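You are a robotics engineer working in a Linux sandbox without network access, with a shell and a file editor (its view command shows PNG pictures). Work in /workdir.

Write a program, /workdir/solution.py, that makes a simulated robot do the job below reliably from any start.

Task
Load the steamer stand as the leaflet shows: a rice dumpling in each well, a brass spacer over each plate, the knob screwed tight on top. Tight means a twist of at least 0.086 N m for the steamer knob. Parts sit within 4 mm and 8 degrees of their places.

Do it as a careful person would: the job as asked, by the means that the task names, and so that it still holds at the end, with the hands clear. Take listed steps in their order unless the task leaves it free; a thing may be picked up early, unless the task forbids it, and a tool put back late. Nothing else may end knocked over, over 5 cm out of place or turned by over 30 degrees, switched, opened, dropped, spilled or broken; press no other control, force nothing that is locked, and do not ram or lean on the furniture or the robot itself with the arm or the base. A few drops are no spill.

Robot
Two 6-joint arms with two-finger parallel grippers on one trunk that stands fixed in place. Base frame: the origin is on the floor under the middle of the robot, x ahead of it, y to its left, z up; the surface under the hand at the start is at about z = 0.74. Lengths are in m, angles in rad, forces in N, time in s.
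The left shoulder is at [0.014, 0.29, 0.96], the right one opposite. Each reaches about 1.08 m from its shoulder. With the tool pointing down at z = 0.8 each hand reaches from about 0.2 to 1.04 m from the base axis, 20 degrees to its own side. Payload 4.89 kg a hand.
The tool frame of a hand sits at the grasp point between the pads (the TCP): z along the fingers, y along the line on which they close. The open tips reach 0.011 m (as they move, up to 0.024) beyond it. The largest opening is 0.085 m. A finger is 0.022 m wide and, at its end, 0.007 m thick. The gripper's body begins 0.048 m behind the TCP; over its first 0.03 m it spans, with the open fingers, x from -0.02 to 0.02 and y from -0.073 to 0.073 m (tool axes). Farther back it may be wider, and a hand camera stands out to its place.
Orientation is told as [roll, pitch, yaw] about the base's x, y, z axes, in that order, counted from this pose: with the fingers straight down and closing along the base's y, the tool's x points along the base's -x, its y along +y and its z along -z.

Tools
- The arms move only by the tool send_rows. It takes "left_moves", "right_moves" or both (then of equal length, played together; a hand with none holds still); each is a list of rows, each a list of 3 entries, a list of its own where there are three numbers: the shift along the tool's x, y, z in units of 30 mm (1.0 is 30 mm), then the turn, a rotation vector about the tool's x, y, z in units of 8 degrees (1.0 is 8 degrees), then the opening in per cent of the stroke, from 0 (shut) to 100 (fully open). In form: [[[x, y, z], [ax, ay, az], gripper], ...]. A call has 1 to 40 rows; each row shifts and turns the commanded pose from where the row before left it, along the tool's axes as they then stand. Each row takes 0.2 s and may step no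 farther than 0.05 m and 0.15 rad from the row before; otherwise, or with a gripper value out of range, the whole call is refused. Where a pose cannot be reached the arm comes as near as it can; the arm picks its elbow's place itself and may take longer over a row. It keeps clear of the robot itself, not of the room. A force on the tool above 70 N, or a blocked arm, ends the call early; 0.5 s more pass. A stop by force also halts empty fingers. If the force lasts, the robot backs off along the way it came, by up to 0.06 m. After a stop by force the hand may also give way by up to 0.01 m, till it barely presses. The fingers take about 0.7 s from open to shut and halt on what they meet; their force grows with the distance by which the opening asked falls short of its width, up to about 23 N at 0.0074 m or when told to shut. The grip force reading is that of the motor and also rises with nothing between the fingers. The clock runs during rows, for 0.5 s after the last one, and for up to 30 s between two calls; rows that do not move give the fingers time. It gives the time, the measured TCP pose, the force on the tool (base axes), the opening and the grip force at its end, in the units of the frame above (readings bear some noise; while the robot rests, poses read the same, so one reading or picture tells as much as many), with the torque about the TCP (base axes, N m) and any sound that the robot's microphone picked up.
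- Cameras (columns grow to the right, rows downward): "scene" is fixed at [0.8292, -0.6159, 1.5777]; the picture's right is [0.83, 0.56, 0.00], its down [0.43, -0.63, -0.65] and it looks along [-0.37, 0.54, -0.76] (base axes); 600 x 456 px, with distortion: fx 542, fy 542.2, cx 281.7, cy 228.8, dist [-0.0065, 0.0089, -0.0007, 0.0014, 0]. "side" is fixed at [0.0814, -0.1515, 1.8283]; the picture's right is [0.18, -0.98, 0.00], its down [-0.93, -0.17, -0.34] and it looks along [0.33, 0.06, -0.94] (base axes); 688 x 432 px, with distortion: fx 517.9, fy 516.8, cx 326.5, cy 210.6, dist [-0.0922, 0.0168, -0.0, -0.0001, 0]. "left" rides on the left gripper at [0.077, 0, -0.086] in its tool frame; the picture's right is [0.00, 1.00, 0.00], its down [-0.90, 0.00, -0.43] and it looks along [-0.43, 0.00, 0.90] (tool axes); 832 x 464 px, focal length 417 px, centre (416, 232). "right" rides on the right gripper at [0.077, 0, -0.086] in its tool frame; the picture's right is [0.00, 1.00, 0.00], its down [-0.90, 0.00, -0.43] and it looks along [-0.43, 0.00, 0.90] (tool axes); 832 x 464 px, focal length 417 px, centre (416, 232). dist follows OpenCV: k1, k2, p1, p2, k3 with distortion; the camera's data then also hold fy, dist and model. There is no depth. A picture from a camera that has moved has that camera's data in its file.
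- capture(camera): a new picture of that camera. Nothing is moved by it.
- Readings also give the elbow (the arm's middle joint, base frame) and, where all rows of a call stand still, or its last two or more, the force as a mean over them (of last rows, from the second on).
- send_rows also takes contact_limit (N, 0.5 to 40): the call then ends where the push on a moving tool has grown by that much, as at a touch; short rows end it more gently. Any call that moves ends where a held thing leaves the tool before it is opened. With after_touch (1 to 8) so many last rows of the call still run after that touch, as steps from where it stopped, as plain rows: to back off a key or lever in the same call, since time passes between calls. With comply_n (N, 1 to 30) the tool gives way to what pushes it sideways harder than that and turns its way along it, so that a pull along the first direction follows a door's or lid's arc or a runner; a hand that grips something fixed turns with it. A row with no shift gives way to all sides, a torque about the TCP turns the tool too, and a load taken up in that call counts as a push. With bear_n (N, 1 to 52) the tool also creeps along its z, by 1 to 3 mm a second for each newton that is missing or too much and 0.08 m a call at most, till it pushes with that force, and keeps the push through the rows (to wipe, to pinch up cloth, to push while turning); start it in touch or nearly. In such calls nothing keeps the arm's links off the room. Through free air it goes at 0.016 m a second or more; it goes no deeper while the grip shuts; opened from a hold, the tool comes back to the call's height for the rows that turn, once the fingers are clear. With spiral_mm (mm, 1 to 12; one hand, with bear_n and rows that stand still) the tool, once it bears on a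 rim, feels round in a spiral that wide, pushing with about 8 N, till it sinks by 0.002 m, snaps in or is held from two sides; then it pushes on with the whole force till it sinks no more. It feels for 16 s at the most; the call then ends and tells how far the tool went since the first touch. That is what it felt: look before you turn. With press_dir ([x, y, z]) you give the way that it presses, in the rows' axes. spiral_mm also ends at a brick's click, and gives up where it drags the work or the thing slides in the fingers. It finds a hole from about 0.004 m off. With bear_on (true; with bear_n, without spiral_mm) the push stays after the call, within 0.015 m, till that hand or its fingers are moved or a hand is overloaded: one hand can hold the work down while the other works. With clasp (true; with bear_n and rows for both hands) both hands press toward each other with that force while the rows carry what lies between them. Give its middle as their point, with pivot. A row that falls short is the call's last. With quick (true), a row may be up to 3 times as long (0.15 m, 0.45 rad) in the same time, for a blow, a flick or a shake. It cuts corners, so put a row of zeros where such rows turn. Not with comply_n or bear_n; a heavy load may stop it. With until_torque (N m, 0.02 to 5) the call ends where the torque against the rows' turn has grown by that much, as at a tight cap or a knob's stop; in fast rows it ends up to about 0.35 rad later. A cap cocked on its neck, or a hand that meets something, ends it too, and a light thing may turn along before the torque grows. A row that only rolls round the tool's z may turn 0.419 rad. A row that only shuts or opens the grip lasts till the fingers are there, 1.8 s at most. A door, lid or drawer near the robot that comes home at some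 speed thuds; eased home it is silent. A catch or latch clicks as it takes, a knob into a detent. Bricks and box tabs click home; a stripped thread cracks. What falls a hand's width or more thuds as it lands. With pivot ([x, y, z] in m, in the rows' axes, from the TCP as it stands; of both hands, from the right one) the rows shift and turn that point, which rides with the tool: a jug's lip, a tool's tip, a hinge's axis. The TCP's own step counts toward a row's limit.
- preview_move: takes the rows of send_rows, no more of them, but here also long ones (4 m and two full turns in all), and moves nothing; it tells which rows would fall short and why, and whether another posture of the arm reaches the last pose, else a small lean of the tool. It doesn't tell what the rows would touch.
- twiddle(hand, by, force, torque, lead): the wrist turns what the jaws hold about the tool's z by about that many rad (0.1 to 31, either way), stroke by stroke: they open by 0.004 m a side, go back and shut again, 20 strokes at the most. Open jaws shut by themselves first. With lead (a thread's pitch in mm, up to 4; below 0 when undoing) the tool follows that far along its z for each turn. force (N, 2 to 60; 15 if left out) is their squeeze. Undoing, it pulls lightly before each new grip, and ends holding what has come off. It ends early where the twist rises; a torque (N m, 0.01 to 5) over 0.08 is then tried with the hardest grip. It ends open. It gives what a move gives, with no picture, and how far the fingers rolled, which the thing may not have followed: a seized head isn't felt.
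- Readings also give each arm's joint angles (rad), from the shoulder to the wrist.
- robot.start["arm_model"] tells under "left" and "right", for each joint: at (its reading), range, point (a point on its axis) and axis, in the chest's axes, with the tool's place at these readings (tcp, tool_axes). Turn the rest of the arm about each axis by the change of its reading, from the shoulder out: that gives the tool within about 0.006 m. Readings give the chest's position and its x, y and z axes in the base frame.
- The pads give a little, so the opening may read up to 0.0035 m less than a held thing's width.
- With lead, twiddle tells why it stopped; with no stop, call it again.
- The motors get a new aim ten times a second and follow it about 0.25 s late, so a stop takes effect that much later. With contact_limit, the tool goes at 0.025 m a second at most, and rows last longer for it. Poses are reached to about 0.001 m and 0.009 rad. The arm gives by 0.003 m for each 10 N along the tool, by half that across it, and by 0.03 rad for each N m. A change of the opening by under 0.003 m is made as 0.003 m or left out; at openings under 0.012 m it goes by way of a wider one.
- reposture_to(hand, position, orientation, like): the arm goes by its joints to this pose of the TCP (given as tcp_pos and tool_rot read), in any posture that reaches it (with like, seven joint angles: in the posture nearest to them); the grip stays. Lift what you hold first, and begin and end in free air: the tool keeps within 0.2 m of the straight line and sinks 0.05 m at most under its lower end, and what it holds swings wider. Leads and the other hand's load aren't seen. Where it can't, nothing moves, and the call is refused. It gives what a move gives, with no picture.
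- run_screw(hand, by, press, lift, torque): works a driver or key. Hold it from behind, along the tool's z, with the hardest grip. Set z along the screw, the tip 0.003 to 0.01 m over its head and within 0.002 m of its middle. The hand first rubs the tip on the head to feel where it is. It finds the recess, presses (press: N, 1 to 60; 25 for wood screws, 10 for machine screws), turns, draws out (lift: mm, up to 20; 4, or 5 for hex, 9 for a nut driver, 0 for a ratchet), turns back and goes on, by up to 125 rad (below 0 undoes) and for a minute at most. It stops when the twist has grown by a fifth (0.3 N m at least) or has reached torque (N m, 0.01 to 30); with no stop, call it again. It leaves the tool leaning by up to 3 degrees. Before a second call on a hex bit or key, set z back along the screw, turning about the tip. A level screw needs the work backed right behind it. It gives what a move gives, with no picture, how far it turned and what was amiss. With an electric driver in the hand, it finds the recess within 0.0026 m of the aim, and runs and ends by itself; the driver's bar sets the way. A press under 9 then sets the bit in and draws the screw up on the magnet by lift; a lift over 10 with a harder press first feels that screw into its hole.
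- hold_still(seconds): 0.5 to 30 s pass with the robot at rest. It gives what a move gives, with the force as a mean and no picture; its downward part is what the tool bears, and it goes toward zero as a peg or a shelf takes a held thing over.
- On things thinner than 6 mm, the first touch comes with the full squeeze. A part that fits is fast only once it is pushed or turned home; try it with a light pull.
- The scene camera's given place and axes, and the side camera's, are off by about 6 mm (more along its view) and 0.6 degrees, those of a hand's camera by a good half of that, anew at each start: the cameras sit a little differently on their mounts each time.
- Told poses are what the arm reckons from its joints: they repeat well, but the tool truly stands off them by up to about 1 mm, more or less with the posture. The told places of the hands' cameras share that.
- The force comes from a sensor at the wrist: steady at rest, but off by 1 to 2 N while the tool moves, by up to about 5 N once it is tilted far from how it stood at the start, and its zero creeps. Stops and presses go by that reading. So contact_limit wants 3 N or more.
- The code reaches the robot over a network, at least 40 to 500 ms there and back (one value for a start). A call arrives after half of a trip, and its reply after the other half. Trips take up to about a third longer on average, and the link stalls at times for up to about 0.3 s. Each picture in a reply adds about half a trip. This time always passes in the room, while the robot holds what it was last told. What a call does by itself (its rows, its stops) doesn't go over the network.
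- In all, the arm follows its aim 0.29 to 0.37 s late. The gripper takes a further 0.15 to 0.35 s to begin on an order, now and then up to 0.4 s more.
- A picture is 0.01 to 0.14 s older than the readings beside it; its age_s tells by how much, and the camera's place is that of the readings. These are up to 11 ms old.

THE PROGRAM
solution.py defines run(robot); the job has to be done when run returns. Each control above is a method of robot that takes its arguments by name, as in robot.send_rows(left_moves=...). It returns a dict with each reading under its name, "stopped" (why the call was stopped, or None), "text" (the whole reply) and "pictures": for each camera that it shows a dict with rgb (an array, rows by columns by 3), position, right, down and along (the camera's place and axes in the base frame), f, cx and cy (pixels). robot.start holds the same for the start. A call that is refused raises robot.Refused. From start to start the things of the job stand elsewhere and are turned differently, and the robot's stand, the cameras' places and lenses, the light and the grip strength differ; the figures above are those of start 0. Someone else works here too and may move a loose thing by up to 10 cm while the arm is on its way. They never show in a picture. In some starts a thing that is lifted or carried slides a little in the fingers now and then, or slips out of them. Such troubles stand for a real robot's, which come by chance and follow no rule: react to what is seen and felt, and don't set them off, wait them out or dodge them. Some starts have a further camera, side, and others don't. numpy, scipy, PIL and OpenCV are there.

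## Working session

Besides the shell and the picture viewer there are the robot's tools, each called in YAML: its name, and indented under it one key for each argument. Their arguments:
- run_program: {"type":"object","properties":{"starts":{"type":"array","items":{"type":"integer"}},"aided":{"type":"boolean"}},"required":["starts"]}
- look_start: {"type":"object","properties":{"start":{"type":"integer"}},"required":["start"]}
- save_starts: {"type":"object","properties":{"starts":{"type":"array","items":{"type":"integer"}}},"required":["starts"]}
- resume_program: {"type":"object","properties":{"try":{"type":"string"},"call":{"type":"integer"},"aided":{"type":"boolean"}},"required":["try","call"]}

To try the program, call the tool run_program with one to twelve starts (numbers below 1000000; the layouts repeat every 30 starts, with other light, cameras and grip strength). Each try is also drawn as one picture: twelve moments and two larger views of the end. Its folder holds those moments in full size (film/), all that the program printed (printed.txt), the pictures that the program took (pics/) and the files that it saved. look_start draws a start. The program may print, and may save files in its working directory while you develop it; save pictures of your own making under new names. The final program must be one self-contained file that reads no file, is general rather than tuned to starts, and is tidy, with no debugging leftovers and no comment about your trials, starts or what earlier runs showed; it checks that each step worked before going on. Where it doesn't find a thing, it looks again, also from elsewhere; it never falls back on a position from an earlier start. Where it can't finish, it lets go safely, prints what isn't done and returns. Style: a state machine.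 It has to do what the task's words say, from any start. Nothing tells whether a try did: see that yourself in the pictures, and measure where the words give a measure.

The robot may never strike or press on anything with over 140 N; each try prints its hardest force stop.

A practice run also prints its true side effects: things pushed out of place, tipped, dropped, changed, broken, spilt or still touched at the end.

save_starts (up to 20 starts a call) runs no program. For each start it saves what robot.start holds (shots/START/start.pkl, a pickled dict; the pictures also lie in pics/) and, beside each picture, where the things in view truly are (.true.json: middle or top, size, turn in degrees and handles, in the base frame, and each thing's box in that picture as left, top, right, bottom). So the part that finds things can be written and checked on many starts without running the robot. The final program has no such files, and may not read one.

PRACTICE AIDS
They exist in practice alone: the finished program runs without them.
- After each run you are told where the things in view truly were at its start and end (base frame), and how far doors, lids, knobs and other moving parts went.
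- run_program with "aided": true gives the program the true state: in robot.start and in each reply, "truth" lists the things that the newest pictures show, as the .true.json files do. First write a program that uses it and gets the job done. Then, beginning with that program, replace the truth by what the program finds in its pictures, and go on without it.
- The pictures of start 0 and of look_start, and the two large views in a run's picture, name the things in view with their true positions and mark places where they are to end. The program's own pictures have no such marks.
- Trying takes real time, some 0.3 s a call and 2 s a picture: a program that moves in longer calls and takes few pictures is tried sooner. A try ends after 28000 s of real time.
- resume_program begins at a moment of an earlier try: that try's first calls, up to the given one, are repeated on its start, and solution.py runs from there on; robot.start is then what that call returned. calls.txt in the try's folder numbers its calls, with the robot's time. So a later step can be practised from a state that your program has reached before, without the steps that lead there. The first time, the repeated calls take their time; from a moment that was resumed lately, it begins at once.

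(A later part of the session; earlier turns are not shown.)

View /workdir/view/b.png

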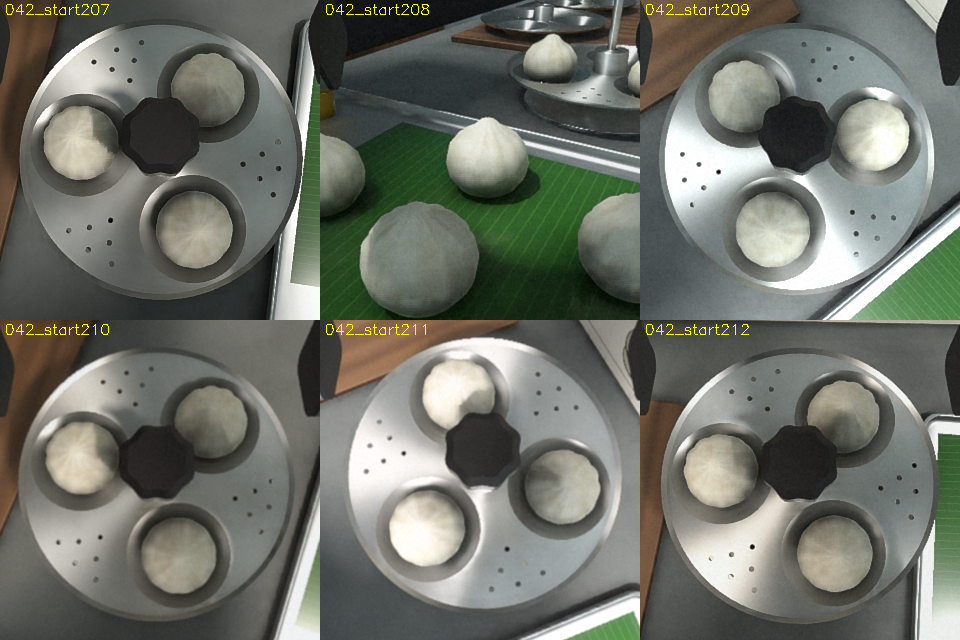

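```bash
cd /workdir; ls runs/042_start208; cat runs/042_start208/printed.txt | head -40; ls runs/042_start208/pics | head -80
```

```text
calls.txt
film
film.png
pics
printed.txt
solution.py
plate 1: done
dumplings on plate 1: the part is not where it was
dumplings on plate 1: a dumpling is off the middle of its well
dumplings on plate 1: the part is not where it was
dumplings on plate 1: it is first set on a free spot of the tray
dumplings on plate 1: it is first set on a free spot of the tray
dumplings on plate 1: it is first set on a free spot of the tray
dumplings on plate 1: it is first set on a free spot of the tray
dumplings on plate 1: it is first set on a free spot of the tray
dumplings on plate 1: it is first set on a free spot of the tray
dumplings on plate 1: it is first set on a free spot of the tray
dumplings on plate 1: it is first set on a free spot of the tray
dumplings on plate 1: it is first set on a free spot of the tray
dumplings on plate 1: it is first set on a free spot of the tray
dumplings on plate 1: it is first set on a free spot of the tray
Stopped because too many tries. Not done: dumplings on plate 1, spacer 1, check of plate 1, plate 2, dumplings on plate 2, spacer 2, check of plate 2, plate 3, dumplings on plate 3, spacer 3, check of plate 3, knob, last check.
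000_left.json
000_left.png
000_right.json
000_right.png
000_scene.json
000_scene.png
000_side.json
000_side.png
004_left.json
004_left.png
008_left.json
008_left.png
011_left.json
011_left.png
015_left.json
015_left.png
018_left.json
018_left.png
022_left.json
022_left.png
025_left.json
025_left.png
029_left.json
029_left.png
032_left.json
032_left.png
037_left.json
037_left.png
044_left.json
044_left.png
047_left.json
047_left.png
050_left.json
050_left.png
060_left.json
060_left.png
065_right.json
065_right.png
069_right.json
069_right.png
072_right.json
072_right.png
076_right.json
076_right.png
079_right.json
079_right.png
083_right.json
083_right.png
086_right.json
086_right.png
090_right.json
090_right.png
095_right.json
095_right.png
100_right.json
100_right.png
105_right.json
105_right.png
120_right.json
120_right.png
122_right.json
122_right.png
129_right.json
129_right.png
132_right.json
132_right.png
137_right.json
137_right.png
150_right.json
150_right.png
152_right.json
152_right.png
159_right.json
159_right.png
163_right.json
163_right.png
169_right.json
169_right.png
214_right.json
214_right.png
```

```bash
cd /workdir; cat src/e_scene.py
```

```text
# ---------------------------------------------------------------- what stands on the table

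CALIBRATION_VIEWS = ((0, -20, 0.30), (65, 5, 0.32), (125, -10, 0.30), (-15, 20, 0.36), (-65, 5, 0.32))
ROBOT_FRONT = np.array([[0.16, y, TABLE + z] for y in np.arange(-0.6, 0.6, 0.02) for z in (0.04, 0.07)])


def middle_of(sighting):
    tumble = TUMBLES.get(sighting.shape.name)
    return tumble.middle(sighting.pose) if tumble else sighting.pose.pos


def distinct(sightings):
    """Of sightings in one place, the best; brass is taken for nothing else."""
    kept = []
    for s in sorted(sightings, key=lambda s: -s.match - (s.shape.name == "spacer")):
        if all(apart(middle_of(s), middle_of(t)) > 0.6 * (s.shape.radius + t.shape.radius) for t in kept):
            kept.append(s)
    return kept


class Scene:
    """What is known of the things on the table, and the looks that keep it up to date."""

    def __init__(self, hands):
        self.hands = hands
        self.plates = 0         # plates on the rod
        self.top = None         # pose of the top plate, or of the bare stand
        self.dumplings = {}     # sightings of the dumplings in the top plate's wells
        self.on_rod = {}        # the levels of the spacer and the knob over the top plate
        self.leaflet = None     # points on the leaflet behind the stand
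        self.tray = None
        self.area = {}          # where each hand last found loose parts
        self.things = []        # sightings of the loose parts
        self.upright = None     # once a part may have fallen: the places of those known to stand upright

    def other(self, hand):
        return self.hands["right" if hand.side == "left" else "left"]

    @property
    def top_shape(self):
        return PLATES_ON_ROD[self.plates - 1] if self.plates else STAND

    @property
    def top_foot(self):
        return TIER_FEET[self.plates - 1] if self.plates else TABLE

    def on_stack(self, point):
        return self.plates > 0 and apart(point, self.top.pos) < PLATE.radius

    def floor_at(self, point):
        """The level on which a part would stand at this point."""
        if self.on_stack(point):
            off = min(apart(point, well) for well in self.top.place(WELLS))
            return self.top.pos[2] + min(WELLS[0, 2] + off ** 2 / 0.064, 0.012)
        if self.tray is None:
            return (TABLE + TRAY_FLOOR) / 2
        x, y, _ = self.tray.local(point)
        return TRAY_FLOOR if -0.1905 < x < 0.1115 and abs(y) < 0.1205 else TABLE

    def well_inside_tray(self, point):
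        """The nearest point that lies a good way inside the tray's rim."""
        if self.tray is None or self.on_stack(point):
            return point
        return self.tray.place(np.clip(self.tray.local(point), (-0.14, -0.07, -1), (0.06, 0.07, 1)))

    def free_spot(self, part):
        """A place on the tray with room all round."""
        obstacles = self.obstacles(part)
        spots = level_grid(0.2, 0.02) + middle_of(part)
        spots = [self.well_inside_tray(spot) for spot in spots if not self.on_stack(spot)]
        best = max(spots, key=lambda spot: min(np.linalg.norm((obstacles - spot)[:, :2], axis=1).min(), 0.07)
                   - 0.1 * apart(spot, (0.55, -0.25)) - 0.05 * apart(spot, middle_of(part)))
        return at_height(best, self.floor_at(best))

    def over_top(self):
        """Points on each part that sits on the rod over the top plate."""
        return [SKINS[name] + at_height(self.top.pos, foot) for name, foot in self.on_rod.items()]

    def obstacles(self, but=None):
        """Points on all that stands about."""
        things = [s for s in self.things + list(self.dumplings.values()) if s is not but]
        points = [s.pose.place(SKINS[s.shape.name]) for s in things] + self.over_top()
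        points += [SKINS["plate"] + at_height(self.top.pos, foot) for foot in TIER_FEET[:self.plates]]
        points += [SKINS["stand"] + at_height(self.top.pos, TABLE), ROBOT_FRONT]
        return np.vstack(points + ([self.tray.place(SKINS["tray"])] if self.tray else []))

    def trusts(self, s):
        """Whether the part is known to stand upright."""
        return (self.upright is None or s.shape is PLATE
                or s.pose.lean < 20 and any(apart(s.pose.pos, place) < 0.003 for place in self.upright))

    def distrust(self, part):
        """The part may have fallen over, and so may any other that is next seen in a new place."""
        if part.shape.name not in TUMBLES:
            return
        if self.upright is None:
            self.upright = [s.pose.pos for s in self.things]
        self.upright = [place for place in self.upright if apart(place, part.pose.pos) > 0.01]

    # ------------------------------------------------------------ the stack

    def sight_top(self, hand, view):
        """The top of the stack where it is thought to be, or None."""
        spread = doubt(0.004, 0.001 if hand.calibrated else 0.006, 0.5)
        sighting = search(self.top_shape, view, self.top, spread, 0.012, (-6, -3, 0, 3, 6) if self.plates else None)
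        unmoved = sighting.match > 0.55 and sighting.shown > 0.15 and apart(sighting.pose.pos, self.top.pos) < 0.004
        return sighting if unmoved or convinces(sighting) else None

    def note_top(self, hand, sightings):
        """Takes the stack's pose from the last sighting and from those that agree with it."""
        last = sightings[-1]
        sightings = [s for s in sightings if np.linalg.norm(s.pose.pos - last.pose.pos) < 0.003]
        guess = Pose(at_height(last.pose.pos, self.top_foot), about_z(last.pose.yaw))
        self.top = fuse(sightings, guess, doubt(0.01, 0.0008, 0.3))[0] if hand.calibrated else guess

    def seek_stack(self, hand, first):
        """Looks over the table till the stack is found, and returns a view of it."""
        for point in self.lookouts(hand, first):
            wide = self.overview(hand, point)
            for found in detect(self.top_shape, wide, self.top_foot, 0.006)[:4] if wide else []:
                view = self.overview(hand, at_height(found.pose.pos, self.top_foot) - (0.05, 0, 0), 0.34) or wide
                sighting = search(self.top_shape, view, found.pose, doubt(0.004, 0.006, 0.5), 0.012)
                if convinces(sighting) and (self.plates == 3 or shows_rod(view, sighting.pose.pos, self.top_foot)):
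                    self.note_top(hand, [sighting])
                    return view
        raise Defeat("the stand is not to be seen")

    def survey_leaflet(self, hand):
        stand = at_height(self.top.pos, TABLE)
        view = self.overview(hand, stand + (0.08, 0, 0)) or hand.look()
        self.leaflet = find_leaflet(view, stand).place(SKINS["leaflet"])
        for each in self.hands.values():
            each.keep_off = self.leaflet

    def view_stack(self, hand, aside=0):
        """Measures the stack from right above, with the hand turned aside by so much, and returns that view."""
        self.other(hand).park()
        twist = np.clip(hand.twist(hand.pose), -90, 90)
        yaw = hand.neutral(hand.pose) + twist - math.copysign(aside, twist)
        view = hand.watch(self.top.pos, max(0.24, ROD_TOP + 0.18 - self.top_foot), -18, yaw)
        sighting = view and self.sight_top(hand, view)
        if not sighting:
            return self.seek_stack(hand, self.top.pos)
        self.note_top(hand, [sighting])
        return view

    def read_wells(self, view):
        """Notes the dumplings in the top plate's wells."""
        view = view.without(self.over_top(), 3)
        found = [search(DUMPLING, view, Pose(well), doubt(0.004, 0.0003), 0.009) for well in self.top.place(WELLS)]
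        self.dumplings = {well: s for well, s in enumerate(found) if convinces(s)}

    def badly_seated(self):
        return [s for well, s in self.dumplings.items() if apart(s.pose.pos, self.top.place(WELLS[well])) > 0.0033]

    def strays(self, hand, name):
        """Parts of this kind that have fallen on the top plate."""
        view = self.view_stack(hand).without(self.over_top(), 3)
        taken = [self.top.pos] + [self.top.place(WELLS[well]) for well in self.dumplings]
        deck = self.top.pos[2] + 0.008
        found = detect(TUMBLES[name].shape, view, deck, 0.005) + detect_fallen(TUMBLES[name], view, deck)
        return distinct([s for s in found if s.match > 0.62 and self.on_stack(middle_of(s))
                         and all(apart(middle_of(s), place) > 0.016 for place in taken)])

    # ------------------------------------------------------------ the table

    def lookouts(self, hand, first):
        """Points of the table to look at, beginning with first."""
        grid = [np.array([x, y * hand.sign, TABLE]) for x in (0.38, 0.60, 0.82) for y in (0.46, 0.22, -0.02, -0.22)]
        return [at_height(first, TABLE)] + sorted(grid, key=lambda point: apart(point, first))

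    def overview(self, hand, point, distance=0.42):
        """A view from above, with the other hand out of the way; None if the point is too far off."""
        self.other(hand).park()
        return hand.watch(point, distance, -20, 0)

    def calibrate(self, hand, shape, pose):
        """Finds how the camera really sits on the hand, from several views of a plate."""
        sightings = []
        middle = hand.neutral(Pose(pose.pos, tool(0)))
        for yaw, tilt, distance in CALIBRATION_VIEWS:
            view = hand.look_from(raised(hand.viewpoint(pose.pos + 0.012 * UP, distance, tilt, middle + yaw)))
            if view:
                sightings.append(search(shape, view, pose, doubt(0.01, 0.006, 3), 0.016, (-3, 0, 3)))
        sightings = [s for s in sightings if s.spots >= 10]
        if len(sightings) < 3:
            raise Trouble("the plate is no longer where it was")
        guess = Pose(pose.pos, swing(pose.rot[:, 2], UP) @ pose.rot) if pose.lean < 3 else pose
        spread = doubt(0.01, 0.01, 0.3 if pose.lean < 3 else 5)
        _, mount, worst = fuse(sightings, guess, spread, np.repeat([0.004, 0.006], 3))
        if worst > 0.0012:
            raise Trouble("the views of the plate do not agree")
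        hand.mount, hand.calibrated = mount, True

    def survey_tray(self, hand, view, point):
        """Notes the tray's pose; the first time, it looks again to get the whole tray into the picture."""
        tray = find_tray(view)
        green = np.argwhere(is_green(view.smooth) & (view.clear > 0))[:, ::-1]
        if self.tray is None and len(green) > 2000:
            middle = (tray.pos if tray else np.median(view.on_level(green, TABLE), 0)) - (0.05, 0, 0)
            if tray is None or apart(middle, point) > 0.03:
                view = self.overview(hand, middle) or view
                tray = find_tray(view)
        if tray:
            self.tray, self.area[hand.side] = tray, tray.place(np.array([-0.05, 0, 0]))
        return view

    def survey(self, hand, point, name):
        """Notes the loose parts about this point that the hand has to do with."""
        view, self.things = self.overview(hand, point), []
        if not view:
            return
        if name == "plate":
            found = detect(PLATE, view.without([self.leaflet], 2), BOARD_TOP - 0.002, 0.006)
            self.things = [s for s in found if apart(s.pose.pos, self.top.pos) > 0.07]
            return
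        stack = lathe([(0.078, TABLE), (0.078, self.top_foot + 0.03)], 24) + at_height(self.top.pos, 0)
        view = self.survey_tray(hand, view, point).without([stack, self.leaflet], 2)
        for s in distinct([s for shape in (DUMPLING, SPACER, KNOB) for s in detect(shape, view, TRAY_FLOOR - 0.001)]):
            foot = view.on_level(view.project(s.pose.pos), self.floor_at(s.pose.pos))
            self.things.append(fit(s.shape, view, Pose(foot, s.pose.rot), doubt(0.003, 0.0005)))
        if self.upright is not None and not any(s.shape.name == name and self.trusts(s) for s in self.things):
            self.things = distinct(self.things + detect_fallen(TUMBLES[name], view, TRAY_FLOOR - 0.001))

    def confirm(self, hand, faint):
        """Whether a faintly seen part shows again from nearer by. Its place is then taken from that look."""
        for yaw in (50, -40):
            view = hand.watch(middle_of(faint), 0.26, -10, yaw)
            close = view and search(faint.shape, view, faint.pose, doubt(0.003, 0.0005), 0.008)
            if not close or close.match < 0.6 or not convinces(close):
                continue
            if faint.shape.name != "dumpling" or is_plain(faint) or is_plain(close):
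                faint.pose, faint.match = close.pose, close.match
                return True
        return False

    def low_views(self, hand, part):
        """Up to three views of the part from low down and from different sides."""
        target, obstacles, options = middle_of(part), self.obstacles(part), []
        for yaw in range(-180, 180, 15):
            for tilt in (35, 22):
                pose = hand.viewpoint(target, 0.20, tilt, yaw)
                gap = min(clearance(pose.shifted(UP * h), FULL_OPENING, FULL_OPENING, obstacles)
                          for h in (0, 0.03, 0.06, 0.09))
                if hand.suits(pose) and gap > 0.012:
                    ahead = Pose(target, swing(UP, unit(pose.place(CAMERA.pos) - target))).local(obstacles)
                    hiding = np.sum((np.linalg.norm(ahead[:, :2], axis=1) < 0.02) & (ahead[:, 2] > 0))
                    options.append((min(hiding / 15, 4) - tilt / 10 + abs(hand.twist(pose)) / 200, yaw, pose))
        chosen = []
        for spacing, wanted in ((50, 3), (25, 2), (10, 2)):
            for _, yaw, pose in sorted(options, key=lambda option: option[0]):
                if len(chosen) < wanted and all(abs(wrap(yaw - yaw_of(other))) > spacing for other in chosen):
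                    chosen += [pose] if hand.reaches(hand.route(pose)) else []
        return list(filter(None, map(hand.look_from, sorted(chosen, key=hand.twist))))
```

```bash
cd /workdir; cat src/f_job.py
```

```text
# ---------------------------------------------------------------- the job

TWIST = 0.16          # N m, a safe way above the 0.086 that counts as tight
THREAD = 37.5         # rad that the knob turns from the rod's end to its seat
FIRST_WELL = 90       # bearing of a well of the lowest plate; each further plate is turned by 60 degrees
KNOB_DRAG = 1.5       # degrees by which the knob takes the top plate along as it comes tight
TRIES_PER_PART = 12
FARTHEST = 0.83       # the right hand serves all wells of a stand that is no farther from its shoulder
FAINT = 0.72          # a loose part whose outline matches less well than this is looked at twice


@dataclass
class Grip:
    """How a kind of part is held. Those that go on the rod are held aslant, which keeps the hand off the rod."""
    side: str
    tilt: float
    back: float       # the TCP stands this far behind the part's axis
    rises: tuple      # and at one of these heights over its foot, the best first
    open_to: float
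    shut_to: float
    let_go: float
    width: float      # its width between the pads


GRIPS = {
    "plate": Grip("left", 37, 0.005, (0.039,), 0.042, 0.0, 0.036, 0.024),
    "dumpling": Grip("right", 0, 0.0, (0.0295, 0.0325), 0.0475, 0.035, 0.044, 0.037),
    "spacer": Grip("right", 35, 0.005, (0.028, 0.031), 0.036, 0.0, 0.034, 0.022),
    "knob": Grip("right", 0, 0.0, (0.037, 0.040), 0.046, 0.0, 0.044, 0.032),
}
SLANTED_DUMPLING_GRIP = replace(GRIPS["dumpling"], tilt=13, back=0.0045)    # beside the long rod, or the knob


class Step(NamedTuple):
    label: str
    shape: Shape
    tier: int


def tier_steps(tier):
    """Work on the rod may shake the dumplings, so their step comes once more after it."""
    return [Step(f"plate {tier + 1}", PLATE, tier), Step(f"dumplings on plate {tier + 1}", DUMPLING, tier),
            Step(f"spacer {tier + 1}", SPACER, tier), Step(f"check of plate {tier + 1}", DUMPLING, tier)]


STEPS = [*tier_steps(0), *tier_steps(1), *tier_steps(2), Step("knob", KNOB, 2), Step("last check", DUMPLING, 2)]


def cheapest(options):
    """The options whose first entry, the cost, is finite; the cheapest first."""
    return sorted([option for option in options if option[0] < math.inf], key=lambda option: option[0])


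class Loader:
    """The state machine. Each state is a method that returns the next state.

    find_stand leads to a round for each part: find_part -> plan -> pick -> carry -> aim, and from there
        for a plate or a spacer: thread -> check_rod -> advance
        for a dumpling: set_dumpling -> check_wells -> advance
        for the knob: start_knob -> spin_knob -> tighten -> check_rod -> advance
    The wells are checked again after each spacer and after the knob. A part that may have fallen over goes through
    inspect and reposition first. If the stand has moved, follow_stand finds it. Any Trouble leads to recover.
    """

    def __init__(self, robot):
        self.robot = robot
        self.hands = {side: Hand(robot, side) for side in ("left", "right")}
        self.scene = Scene(self.hands)
        self.step = 0
        self.tries = 0
        self.choices = []       # sightings of the parts that may be taken next
        self.misses = []        # places where a pick came to nothing
        self.lost = False       # a part has left the fingers, and may lie on the stack
        self.part = None        # the sighting of the part that is being fetched
        self.grasp = None       # the hand's pose for taking it
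        self.home = None        # where it stood
        self.held = None        # its pose in the tool's axes, while it is held
        self.well = None        # the well that it is meant for
        self.seat_yaw = None    # its turn in its place, counted from the top plate's
        self.release = None     # the hand's pose for setting it down on the tray or the board instead
        self.fumbles = 0        # tries that have gone wrong with the present hold
        self.drift = 0.0        # how far the top plate's wells are out of line with those below
        self.twist = 0.0        # the twist that was measured at the knob

    def run(self):
        state = self.find_stand
        try:
            while state:
                try:
                    state = state()
                except (Trouble, self.robot.Refused, ValueError, IndexError) as trouble:
                    self.count_try(trouble)
                    state = self.recover
        except Defeat as defeat:
            self.give_up(defeat)

    def count_try(self, reason):
        print(f"{self.label}: {reason}")
        self.tries += 1
        if self.tries > TRIES_PER_PART:
            raise Defeat("too many tries")

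    def miss_part(self, reason):
        """The part is not where it was put, so it may have fallen anywhere. Returns the state that seeks it."""
        self.count_try(reason)
        self.lost = True
        self.scene.distrust(self.part)
        return self.find_part

    # ------------------------------------------------------------ what the present step is about

    @property
    def shape(self):
        return STEPS[self.step].shape

    @property
    def tier(self):
        return STEPS[self.step].tier

    @property
    def label(self):
        return STEPS[self.step].label

    @property
    def grip(self):
        cramped = self.tier == 0 or "knob" in self.scene.on_rod
        return SLANTED_DUMPLING_GRIP if self.shape is DUMPLING and cramped else GRIPS[self.shape.name]

    @property
    def hand(self):
        return self.hands[self.grip.side]

    def seat(self, yaw=None, well=None):
        """The pose in which the part belongs."""
        top, top_foot = self.scene.top, self.scene.top_foot
        rot = about_z(top.yaw + (self.seat_yaw if yaw is None else yaw))
        if self.shape is DUMPLING:
            return Pose(top.place(WELLS[self.well if well is None else well]), rot)
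        foot = {"plate": TIER_FEET[self.tier], "spacer": top_foot + PLATE.height, "knob": KNOB_SEAT}[self.shape.name]
        return Pose(top.pos + UP * (foot - top_foot), rot)

    def stagger(self):
        """The turn of the next plate, counted from the top of the stack."""
        if not self.scene.plates:
            return FIRST_WELL - self.scene.top.yaw
        return 60 - self.drift / 2 + (KNOB_DRAG if self.tier == 2 else 0)

    def too_far(self):
        return apart(self.scene.top.pos, self.hands["right"].base) > FARTHEST

    def misses_at(self, part):
        return sum(apart(part.pose.pos, place) < 0.008 for place in self.misses)

    def first_confirmed(self, doubtful):
        """A list of the first of these sightings that a second look bears out."""
        for part in sorted(doubtful, key=lambda s: 0.2 * self.misses_at(s) - s.match - self.scene.trusts(s)):
            if self.scene.confirm(self.hand, part):
                return [part]
            self.misses.append(part.pose.pos)
        return []

    # ------------------------------------------------------------ planning

    def obstacles_near(self, point, but=None):
        obstacles = self.scene.obstacles(but)
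        return obstacles[np.linalg.norm((obstacles - point)[:, :2], axis=1) < 0.25]

    def awkwardness(self, pose, opening, obstacles, least_gap=-math.inf):
        """The cost of coming straight down to this pose: little room for the hand, or a twisted wrist."""
        hand = self.hand
        if not hand.suits(pose):
            return math.inf
        gap = min(clearance(pose.shifted(UP * h), opening, self.grip.width, obstacles) for h in (0, 0.025, 0.06, 0.11))
        if gap < least_gap:
            return math.inf
        return ((max(0.0, 0.006 - gap) / 0.003) ** 2 + (0.03 - hand.leeway(pose)) / 0.02
                + max(0.0, 0.02 - hand.elbow_room(pose)) / 0.02 + (hand.twist(pose) / 110) ** 2)

    def off_floor(self, pose):
        """The pose, raised as far as it takes to keep the finger tips off what is under them."""
        pads = [pad for opening in (self.grip.open_to, self.grip.width - 0.008) for pad in finger_parts(opening)[:2]]
        rise = max(self.scene.floor_at(corner) + 0.0015 - corner[2] for corner in pose.place(np.vstack(pads)))
        return pose.shifted(UP * max(0.0, rise))

    def grasp_pose(self, part, yaw, rise):
        """The hand's pose for taking a part that stands in the given pose."""
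        lean = swing(UP, part.rot[:, 2]) if self.shape is PLATE and part.lean > 3 else np.eye(3)
        grasp = Pose(part.pos + lean @ (UP * rise - self.grip.back * heading(yaw)), lean @ tool(yaw, self.grip.tilt))
        return self.off_floor(grasp) if self.scene.on_stack(part.pos) else grasp

    def hold(self, grasp, part):
        """The part's pose in the tool's axes; a round part counts as facing the way of the hand."""
        return grasp.inverse() @ (part if self.shape is PLATE else Pose(part.pos, about_z(yaw_of(grasp))))

    def berths(self, part, held):
        """The ways of setting the held part in its place, as (cost, well, yaw), the best first."""
        if self.shape is PLATE:
            ways = [(None, self.stagger() + 120 * k) for k in range(3)]
        elif self.shape is DUMPLING:
            wells = [well for well in range(3) if self.scene.dumplings.get(well, part) is part]
            ways = [(well, 120 * well + side + aside) for well in wells
                    for side in ((180,) if self.grip.tilt else (180, 0)) for aside in (-20, -10, 0, 10, 20)]
        else:
            ways = [(None, yaw) for yaw in range(0, 360, 10)]
        obstacles, hand_on_part = self.obstacles_near(self.scene.top.pos, part), held.inverse()
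        return cheapest((self.awkwardness(self.seat(yaw, well) @ hand_on_part, self.grip.let_go, obstacles), well, yaw)
                        for well, yaw in ways)

    def choose_berth(self, part, held, way_there, most):
        """Takes the best way of setting the part down that the arm can reach; tells whether there is one."""
        for _, well, yaw in self.berths(part, held)[:most]:
            seated = self.seat(yaw, well) @ held.inverse()
            if self.hand.reaches(way_there + self.hovers(held, yaw, well) + [raised(seated), seated]):
                self.well, self.seat_yaw = well, yaw
                return True
        return False

    def over_seat(self, foot, held, yaw=None, well=None):
        """The hand's pose with the part's foot at this height right over its place."""
        seat = self.seat(yaw, well)
        return Pose(at_height(seat.pos, foot), seat.rot) @ held.inverse()

    def hovers(self, held, yaw=None, well=None):
        """The poses from which the stack is measured with the part in the hand, seen past that part."""
        over, top = self.over_seat(ROD_TOP + 0.026, held, yaw, well), self.scene.top.pos
        if self.grip.tilt < 20:
            return [over]
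        camera = over.place(CAMERA.pos)
        back = 0.8 * (camera[2] - top[2] - 0.01) - apart(camera, top) + (0.02 if self.shape is SPACER else 0)
        last = over.shifted(unit(at_height(camera - top, 0)) * back)
        aside = about_z(-30 if self.hand.twist(last) > 0 else 30)
        return [Pose(top + aside @ (last.pos - top), aside @ last.rot), last]

    def way_out(self, grasp, part):
        """The way up toward the stand. It keeps low till it is over the tray, which would catch a falling part."""
        foot, top = part.pose.pos, self.scene.top.pos
        if self.scene.on_stack(foot):
            return [raised(grasp)]
        inward = np.zeros(3) if self.shape is PLATE else self.scene.well_inside_tray(foot) - foot
        obstacles, width = self.obstacles_near(foot, part), self.grip.width + 0.004

        def free(shift):
            near = obstacles[np.linalg.norm((obstacles - foot - shift)[:, :2], axis=1) < self.shape.radius + 0.008]
            return (np.all(near[:, 2] < foot[2] + shift[2] - 0.005)
                    and clearance(grasp.shifted(shift), width, width, obstacles) > 0.005)

        lift = next((h for h in (0.02, 0.032) if all(free(UP * h + k / 8 * inward) for k in range(9))), 0.047)
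        clear = grasp.shifted(inward + UP * 0.047)
        toward = at_height(top - clear.pos, 0)
        high = clear.shifted(unit(toward) * max(0.0, np.linalg.norm(toward) - 0.21))
        return [grasp.shifted(UP * lift), grasp.shifted(UP * lift + inward), clear, raised(high)]

    def rightings(self):
        """The ways of turning the fallen part toward upright, as (cost, grasp, release), the best first."""
        tumble, part = TUMBLES[self.shape.name], self.part.pose
        spot = self.scene.free_spot(self.part)
        here, there = self.obstacles_near(part.pos, self.part), self.obstacles_near(spot, self.part)
        options = []
        fallen, tilts = part.lean > 20, range(-50, 41, 10)
        for yaw in bearing(part.rot[:, 2]) + np.arange(0, 360, 90 if fallen else 10):
            for tilt in tilts:
                rot = tool(yaw, tilt)
                lowest = self.off_floor(Pose(tumble.middle(part) - 0.017 * rot[:, 2], rot))
                shifts = [UP * up + heading(yaw) * ahead for up in (0, 0.002, 0.004) for ahead in (0, -0.004, 0.004)]
                costs = [self.awkwardness(lowest.shifted(shift), self.grip.open_to, here) + np.abs(shift).sum() / 0.002
                         for shift in shifts]
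                cost, grasp = min(costs), lowest.shifted(shifts[np.argmin(costs)])
                held = grasp.inverse() @ part
                for last_tilt in tilts if fallen else [tilt]:
                    rest = tumble.rest(spot + 0.001 * UP, tool(yaw, last_tilt) @ held.rot)
                    release = self.off_floor(rest @ held.inverse())
                    total = cost + self.awkwardness(release, self.grip.open_to, there) + rest.lean / 12
                    options.append((total + (tilt ** 2 + last_tilt ** 2) / 3000, grasp, release))
        return cheapest(options)

    # ------------------------------------------------------------ the part in the fingers

    def holds(self):
        """Whether the part is in the fingers. A dumpling is held so lightly that one reading may not tell."""
        hand = self.hand
        if self.held is None or hand.width < self.grip.width - 0.008:
            return False
        if self.shape is not DUMPLING:
            return hand.squeeze > 0.5 and hand.width < self.grip.width + 0.001
        return (hand.squeeze > 0.25 or any(hand.at_rest().squeeze > 0.25 for _ in range(6))
                or self.fit_held(hand.look()).match > 0.7)

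    def feel_held(self):
        if not self.holds():
            raise Trouble("the fingers do not hold the part")

    def fit_held(self, view):
        """The sighting of the held part, which may have slid along the pads or swung between them."""
        line = np.arange(-12, 13) * 0.0007
        shifts = np.dstack(np.meshgrid(line, 0.0, line)).reshape(-1, 3)
        shifts = np.vstack([shifts + (0, side, 0) for side in (-0.0007, 0, 0.0007)]) @ self.hand.pose.rot.T
        yaws = range(-21, 22, 3) if self.shape is PLATE else self.shape.yaws
< truncated lines 298-460 >
...over_rod = at_height(scene.top.pos, ROD_TOP + 0.014)
        grasp = Pose(over_rod, tool(hand.neutral(Pose(over_rod, tool(0)))))
        if not hand.reaches(hand.route(grasp)):
            raise Defeat("the stand is out of reach")
        hand.travel(grasp.shifted(UP * 0.025), 0.025)
        try:
            if not hand.descend(grasp, 3.5):
                hand.grip(0.0)
                hand.move(hand.pose.shifted(UP * 0.005), stride=0.002)
                hand.feel(hand.pose.shifted((-0.044, 0, 0)), 5)
                hand.feel(Pose(at_height(hand.pose.pos, over_rod[2]), hand.pose.rot), 5, 0.002)
        finally:
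            hand.grip(0.025)
            hand.lift()
        scene.top = Pose(at_height(hand.pose.pos, scene.top_foot), scene.top.rot)
        view = scene.view_stack(hand)
        if scene.plates:
            scene.read_wells(view)
        return self.find_part if self.held is None else self.follow_stand

    def inspect(self):
        """Finds out how a part lies that may have fallen over."""
        scene, tumble = self.scene, TUMBLES[self.shape.name]
        part = self.part = max(self.choices, key=lambda s: s.match - 0.2 * self.misses_at(s))
        self.misses.append(part.pose.pos)
        views = scene.low_views(self.hand, part)
        if len(views) < 2:
            raise Trouble("the part cannot be seen from the side")
        pose, match = attitude(tumble, views, at_height(middle_of(part), scene.floor_at(middle_of(part))))
        if match < 0.45:
            raise Trouble("the part is not where it was")
        self.misses.pop()
        in_well = any(apart(pose.pos, well) < 0.003 for well in scene.top.place(WELLS))
        if self.shape is DUMPLING and pose.lean < 5 and in_well:
            return self.check_wells
        if pose.lean > 20 or scene.on_stack(pose.pos):
            part.pose = pose
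            return self.reposition
        part.pose = Pose(at_height(middle_of(part), scene.floor_at(pose.pos)))
        part.shape, self.choices = self.shape, [part]
        scene.upright.append(part.pose.pos)
        return self.plan

    def reposition(self):
        """Sets a part that has fallen, or stands awkwardly, on the tray, as nearly upright as the hand can turn it."""
        hand = self.hand
        self.count_try("it is first set on a free spot of the tray")
        self.misses.append(self.part.pose.pos)
        for _, grasp, release in self.rightings()[:30]:
            if hand.reaches(hand.route(grasp) + [raised(grasp), raised(release), release]):
                hand.travel(grasp.shifted(UP * 0.045), self.grip.open_to)
                self.take(grasp, self.part.pose)
                self.misses.pop()
                self.release = release
                self.put_back()
                return self.find_part
        raise Trouble("no grasp is within reach")

    def plan(self):
        """Chooses the part, the grasp and the way of setting it down, all within the arm's reach."""
        hand, options = self.hand, []
        for part in self.choices:
            obstacles = self.obstacles_near(part.pose.pos, part)
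            for yaw in range(-180, 180, 10):
                for rank, rise in enumerate(self.grip.rises):
                    grasp = self.grasp_pose(part.pose, yaw, rise)
                    cost = self.awkwardness(grasp, self.grip.open_to, obstacles, least_gap=-0.0005)
                    if cost < math.inf and self.shape is PLATE:
                        berths = self.berths(part, self.hold(grasp, part.pose))
                        cost += berths[0][0] if berths else math.inf
                    options.append((cost + 0.6 * rank + 4 * (1 - part.match) + 2 * self.misses_at(part), part, grasp))
        for _, part, grasp in cheapest(options)[:24]:
            way = hand.route(grasp) + self.way_out(grasp, part)
            if hand.reaches(way) and self.choose_berth(part, self.hold(grasp, part.pose), way, 3):
                self.part, self.grasp = part, grasp
                return self.pick
        self.part = min(self.choices, key=self.misses_at)
        if self.shape is not PLATE:
            return self.reposition
        self.misses.append(self.part.pose.pos)
        raise Trouble("no grasp is within reach")

    def pick(self):
        """Measures the part once more from close by and takes it."""
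        hand, first = self.hand, self.part
        self.misses.append(first.pose.pos)
        hand.travel(self.grasp.shifted(UP * 0.045), self.grip.open_to)
        if self.shape is PLATE:
            close = search(PLATE, hand.look(), first.pose, doubt(0.003, 0.002, 3), 0.008, (-3, 0, 3))
        else:
            close = search(self.shape, hand.look(), first.pose, doubt(0.003, 0.0002), 0.008)
        if not convinces(close):
            raise Trouble("the part is not where it was")
        if apart(close.pose.pos, first.pose.pos) > 0.004:
            self.count_try("the grasp is planned anew")
            first.pose, self.choices = close.pose, [first]
            self.misses.pop()
            return self.plan
        part = fuse([first, close], first.pose, doubt(0.01, 0.003, 3))[0] if self.shape is PLATE else close.pose
        self.take(self.grasp.shifted(part.pos - first.pose.pos), part)
        self.misses.pop()
        return self.carry

    def carry(self):
        """Brings the part over the stand."""
        *low, high = self.way_out(self.hand.pose, self.part)
        self.hand.move(*low, stride=0.015)
        self.feel_held()
        self.hand.move(high, self.hovers(self.held)[0], stride=0.03)
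        return self.aim

    def aim(self):
        """Measures the held part and the stack from just above the rod."""
        hand, scene = self.hand, self.scene
        views = [self.look_with_held(hover) for hover in self.hovers(self.held)]
        sightings = [scene.sight_top(hand, view) for view in views]
        if not sightings[-1] or sightings[-1].shown < 0.2:
            hover = self.clearer_hover(views[-1]) or hand.pose
            sightings.append(scene.sight_top(hand, self.look_with_held(hover)))
        if not sightings[-1]:
            return self.follow_stand
        scene.note_top(hand, [s for s in sightings if s])
        return {"dumpling": self.set_dumpling, "knob": self.start_knob}.get(self.shape.name, self.thread)

    def follow_stand(self):
        """The stand is not where it was: the free hand finds it again."""
        self.count_try("the stand is not where it was")
        scene = self.scene
        scout = scene.other(self.hand)
        view = scene.seek_stack(scout, scene.top.pos)
        if scene.plates:
            scene.read_wells(view)
        if scout.side == "left" and self.too_far():
            return self.draw_stand
        scout.park()
        if not self.choose_berth(self.part, self.held, [], 36):
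            raise Defeat("the stand is out of reach")
        return self.aim

    def thread(self):
        """Slides a plate or a spacer down the rod."""
        hand, seat = self.hand, self.seat().pos[2]
        self.come_over_rod()
        if hand.feel(self.over_seat(max(ROD_TOP - 0.012, seat + 0.005), self.held), 4, 0.004):
            self.feel_for_rod()
            if self.foot() > ROD_TOP - 0.006:
                raise Trouble("the hole did not find the rod")
        for force in (5, 7, 9):
            if not hand.feel(hand.pose.shifted(UP * (seat - 0.006 - self.foot())), force):
                raise Trouble("the part is not on the rod")
            if self.foot() < seat + 0.003:
                back = hand.pose.shifted(-0.07 * hand.pose.rot[:, 2])
                free = hand.suits(back) and hand.reaches([back, raised(back)])
                self.let_go((back if free else raised(hand.pose)).pos - hand.pose.pos)
                return self.check_rod
        raise Trouble("the part does not go down to its place")

    def set_dumpling(self):
        """Measures the plate once more from close by and lowers the dumpling into its well."""
        hand = self.hand
        hand.move(self.over_seat(self.seat().pos[2] + 0.04, self.held), stride=0.03)
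        self.feel_held()
        sighting = self.scene.sight_top(hand, self.past_held(hand.look(hide_fingers=False)))
        if not sighting:
            raise Trouble("the plate is not seen under the dumpling")
        self.scene.note_top(hand, [sighting])
        goal = self.off_floor(self.seat() @ self.held.inverse())
        if hand.descend(goal, 3, 0.004) and hand.pose.pos[2] > goal.pos[2] + 0.006:
            raise Trouble("the dumpling met something over its well")
        self.let_go(0.04 * UP)
        return self.check_wells

    def start_knob(self):
        """Sets the knob on the rod's end. It has to sit straight in the fingers, which turn about their own axis."""
        if math.hypot(*self.held.pos[:2]) > 0.003 or self.held.lean < 176:
            self.count_try("it sits askew in the fingers")
            self.put_back()
            return self.find_part
        self.come_over_rod()
        if not self.hand.feel(self.over_seat(ROD_TOP - 0.008, self.held), 4, 0.001):
            raise Trouble("the knob missed the rod")
        if self.foot() > ROD_TOP - 0.001:
            self.feel_for_rod()
        return self.spin_knob

    def spin_knob(self):
        """Spins the knob down its thread. A knob that binds on the way is not forced."""
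        self.held, self.lost, self.twist, rolled = None, True, 0.0, 0.0
        for _ in range(8):
            angle, resists = self.hand.twiddle(10, torque=0.09)
            rolled += angle
            if rolled > THREAD + (-8 if resists else 10):
                return self.tighten
        raise Trouble("it binds before it is down")

    def tighten(self):
        """Turns the knob on by degrees till the twist is measured. The hand's push keeps the stand from turning."""
        hand = self.hand
        zero = np.mean([hand.at_rest().torque for _ in range(3)])
        hand.grip(0.0)
        if hand.width < self.grip.width - 0.008:
            raise Trouble("it is not on the rod")
        hand.send([[[0, 0, 0], [0, 0, 0], 0]] * 5, bear_n=12, bear_on=True)
        for _ in range(40):
            hand.send([[[0, 0, 0], [0, 0, 0.15], 0]] * 2, bear_n=12, bear_on=True)
            if hand.torque - zero > TWIST:
                self.twist = hand.torque - zero
                break
        self.let_go(0.04 * UP)
        return self.check_rod

    def unscrew(self):
        """Takes a knob that has not come tight off the rod, to start it anew."""
        hand, knob = self.hand, self.choices[0].pose
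        grasp = self.grasp_pose(knob, hand.neutral(Pose(knob.pos, tool(0))), self.grip.rises[0])
        hand.travel(grasp.shifted(UP * 0.028), self.grip.open_to)
        if hand.descend(grasp, 3.5):
            raise Trouble("the fingers met something on the way down")
        for _ in range(6):
            hand.twiddle(-10, torque=0.3)
            if hand.opening == 0:
                self.held, self.fumbles = self.hold(grasp, knob), 0
                hand.move(raised(hand.pose), stride=0.005)
                return self.aim
        raise Trouble("it does not come off")

    def check_wells(self):
        """Looks whether one more well is filled, and whether each dumpling lies in the middle of its well."""
        scene, wanted = self.scene, min(len(self.scene.dumplings) + 1, 3)
        scene.read_wells(scene.view_stack(self.hand))
        if len(scene.dumplings) < wanted:
            scene.read_wells(scene.view_stack(self.hand, 70))
        self.choices = scene.badly_seated()
        if self.choices:
            self.count_try("a dumpling is off the middle of its well")
            return self.plan
        if len(scene.dumplings) == 3:
            return self.advance
        if len(scene.dumplings) < wanted:
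            return self.miss_part("a dumpling is not seen in its well")
        self.tries, self.misses, self.lost = 0, [], False
        return self.find_part

    def check_rod(self):
        """Looks whether the plate, spacer or knob is in its place on the rod."""
        hand, scene = self.hand, self.scene
        sighting = self.sight_seated(hand.look()) or self.sight_seated(self.side_view())
        if not sighting:
            return self.miss_part("it is not seen in its place")
        self.choices = [replace(sighting, shape=self.shape)]
        if self.shape is KNOB and self.twist < TWIST:
            self.count_try("it is not tight")
            return self.unscrew
        if self.shape is PLATE:
            drift = wrap(sighting.pose.yaw - scene.top.yaw - self.stagger(), 120)
            if abs(drift) > (3 if scene.plates else 15):
                self.count_try("its wells are out of line")
                return self.plan
            self.drift = drift if scene.plates else 0.0
            scene.plates, scene.dumplings, scene.on_rod = self.tier + 1, {}, {}
            scene.note_top(hand, [sighting])
        else:
            scene.on_rod[self.shape.name] = sighting.pose.pos[2]
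        return self.advance

    def advance(self):
        print(f"{self.label}: done")
        self.tries, self.misses, self.lost = 0, [], False
        if self.step == len(STEPS) - 1:
            return self.finish
        self.step += 1
        return self.check_wells if self.shape is DUMPLING and self.scene.dumplings else self.find_part

    def recover(self):
        """Backs off. A part that is still held is tried again or put back; else the hand looks how things stand."""
        hand = self.hand
        if self.holds():
            hand.lift()
            self.fumbles += 1
            if self.release is None and self.fumbles < 3:
                return self.aim
            self.put_back()
            return self.find_part
        if self.held is not None:
            self.lost, self.held, self.release = True, None, None
            self.scene.distrust(self.part)
        if hand.opening < self.grip.open_to:
            hand.grip(self.grip.open_to)
        hand.lift()
        if self.scene.leaflet is None:
            return self.find_stand
        return self.check_rod if self.lost and self.shape is not DUMPLING else self.find_part

    def finish(self):
        for hand in self.hands.values():
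            hand.park()
        print(f"The steamer stand is loaded; the knob was tightened with {self.twist:.2f} N m.")

    def give_up(self, reason):
        """Puts back what is held, takes the hands away and tells what is left undone."""
        actions = [self.hand.lift] + ([self.put_back] if self.holds() else [])
        for action in actions + [hand.park for hand in self.hands.values()]:
            try:
                action()
            except (Trouble, self.robot.Refused) as trouble:
                print(f"While clearing away: {trouble}")
        print(f"Stopped because {reason}. Not done: {', '.join(step.label for step in STEPS[self.step:])}.")


def run(robot):
    Loader(robot).run()
```

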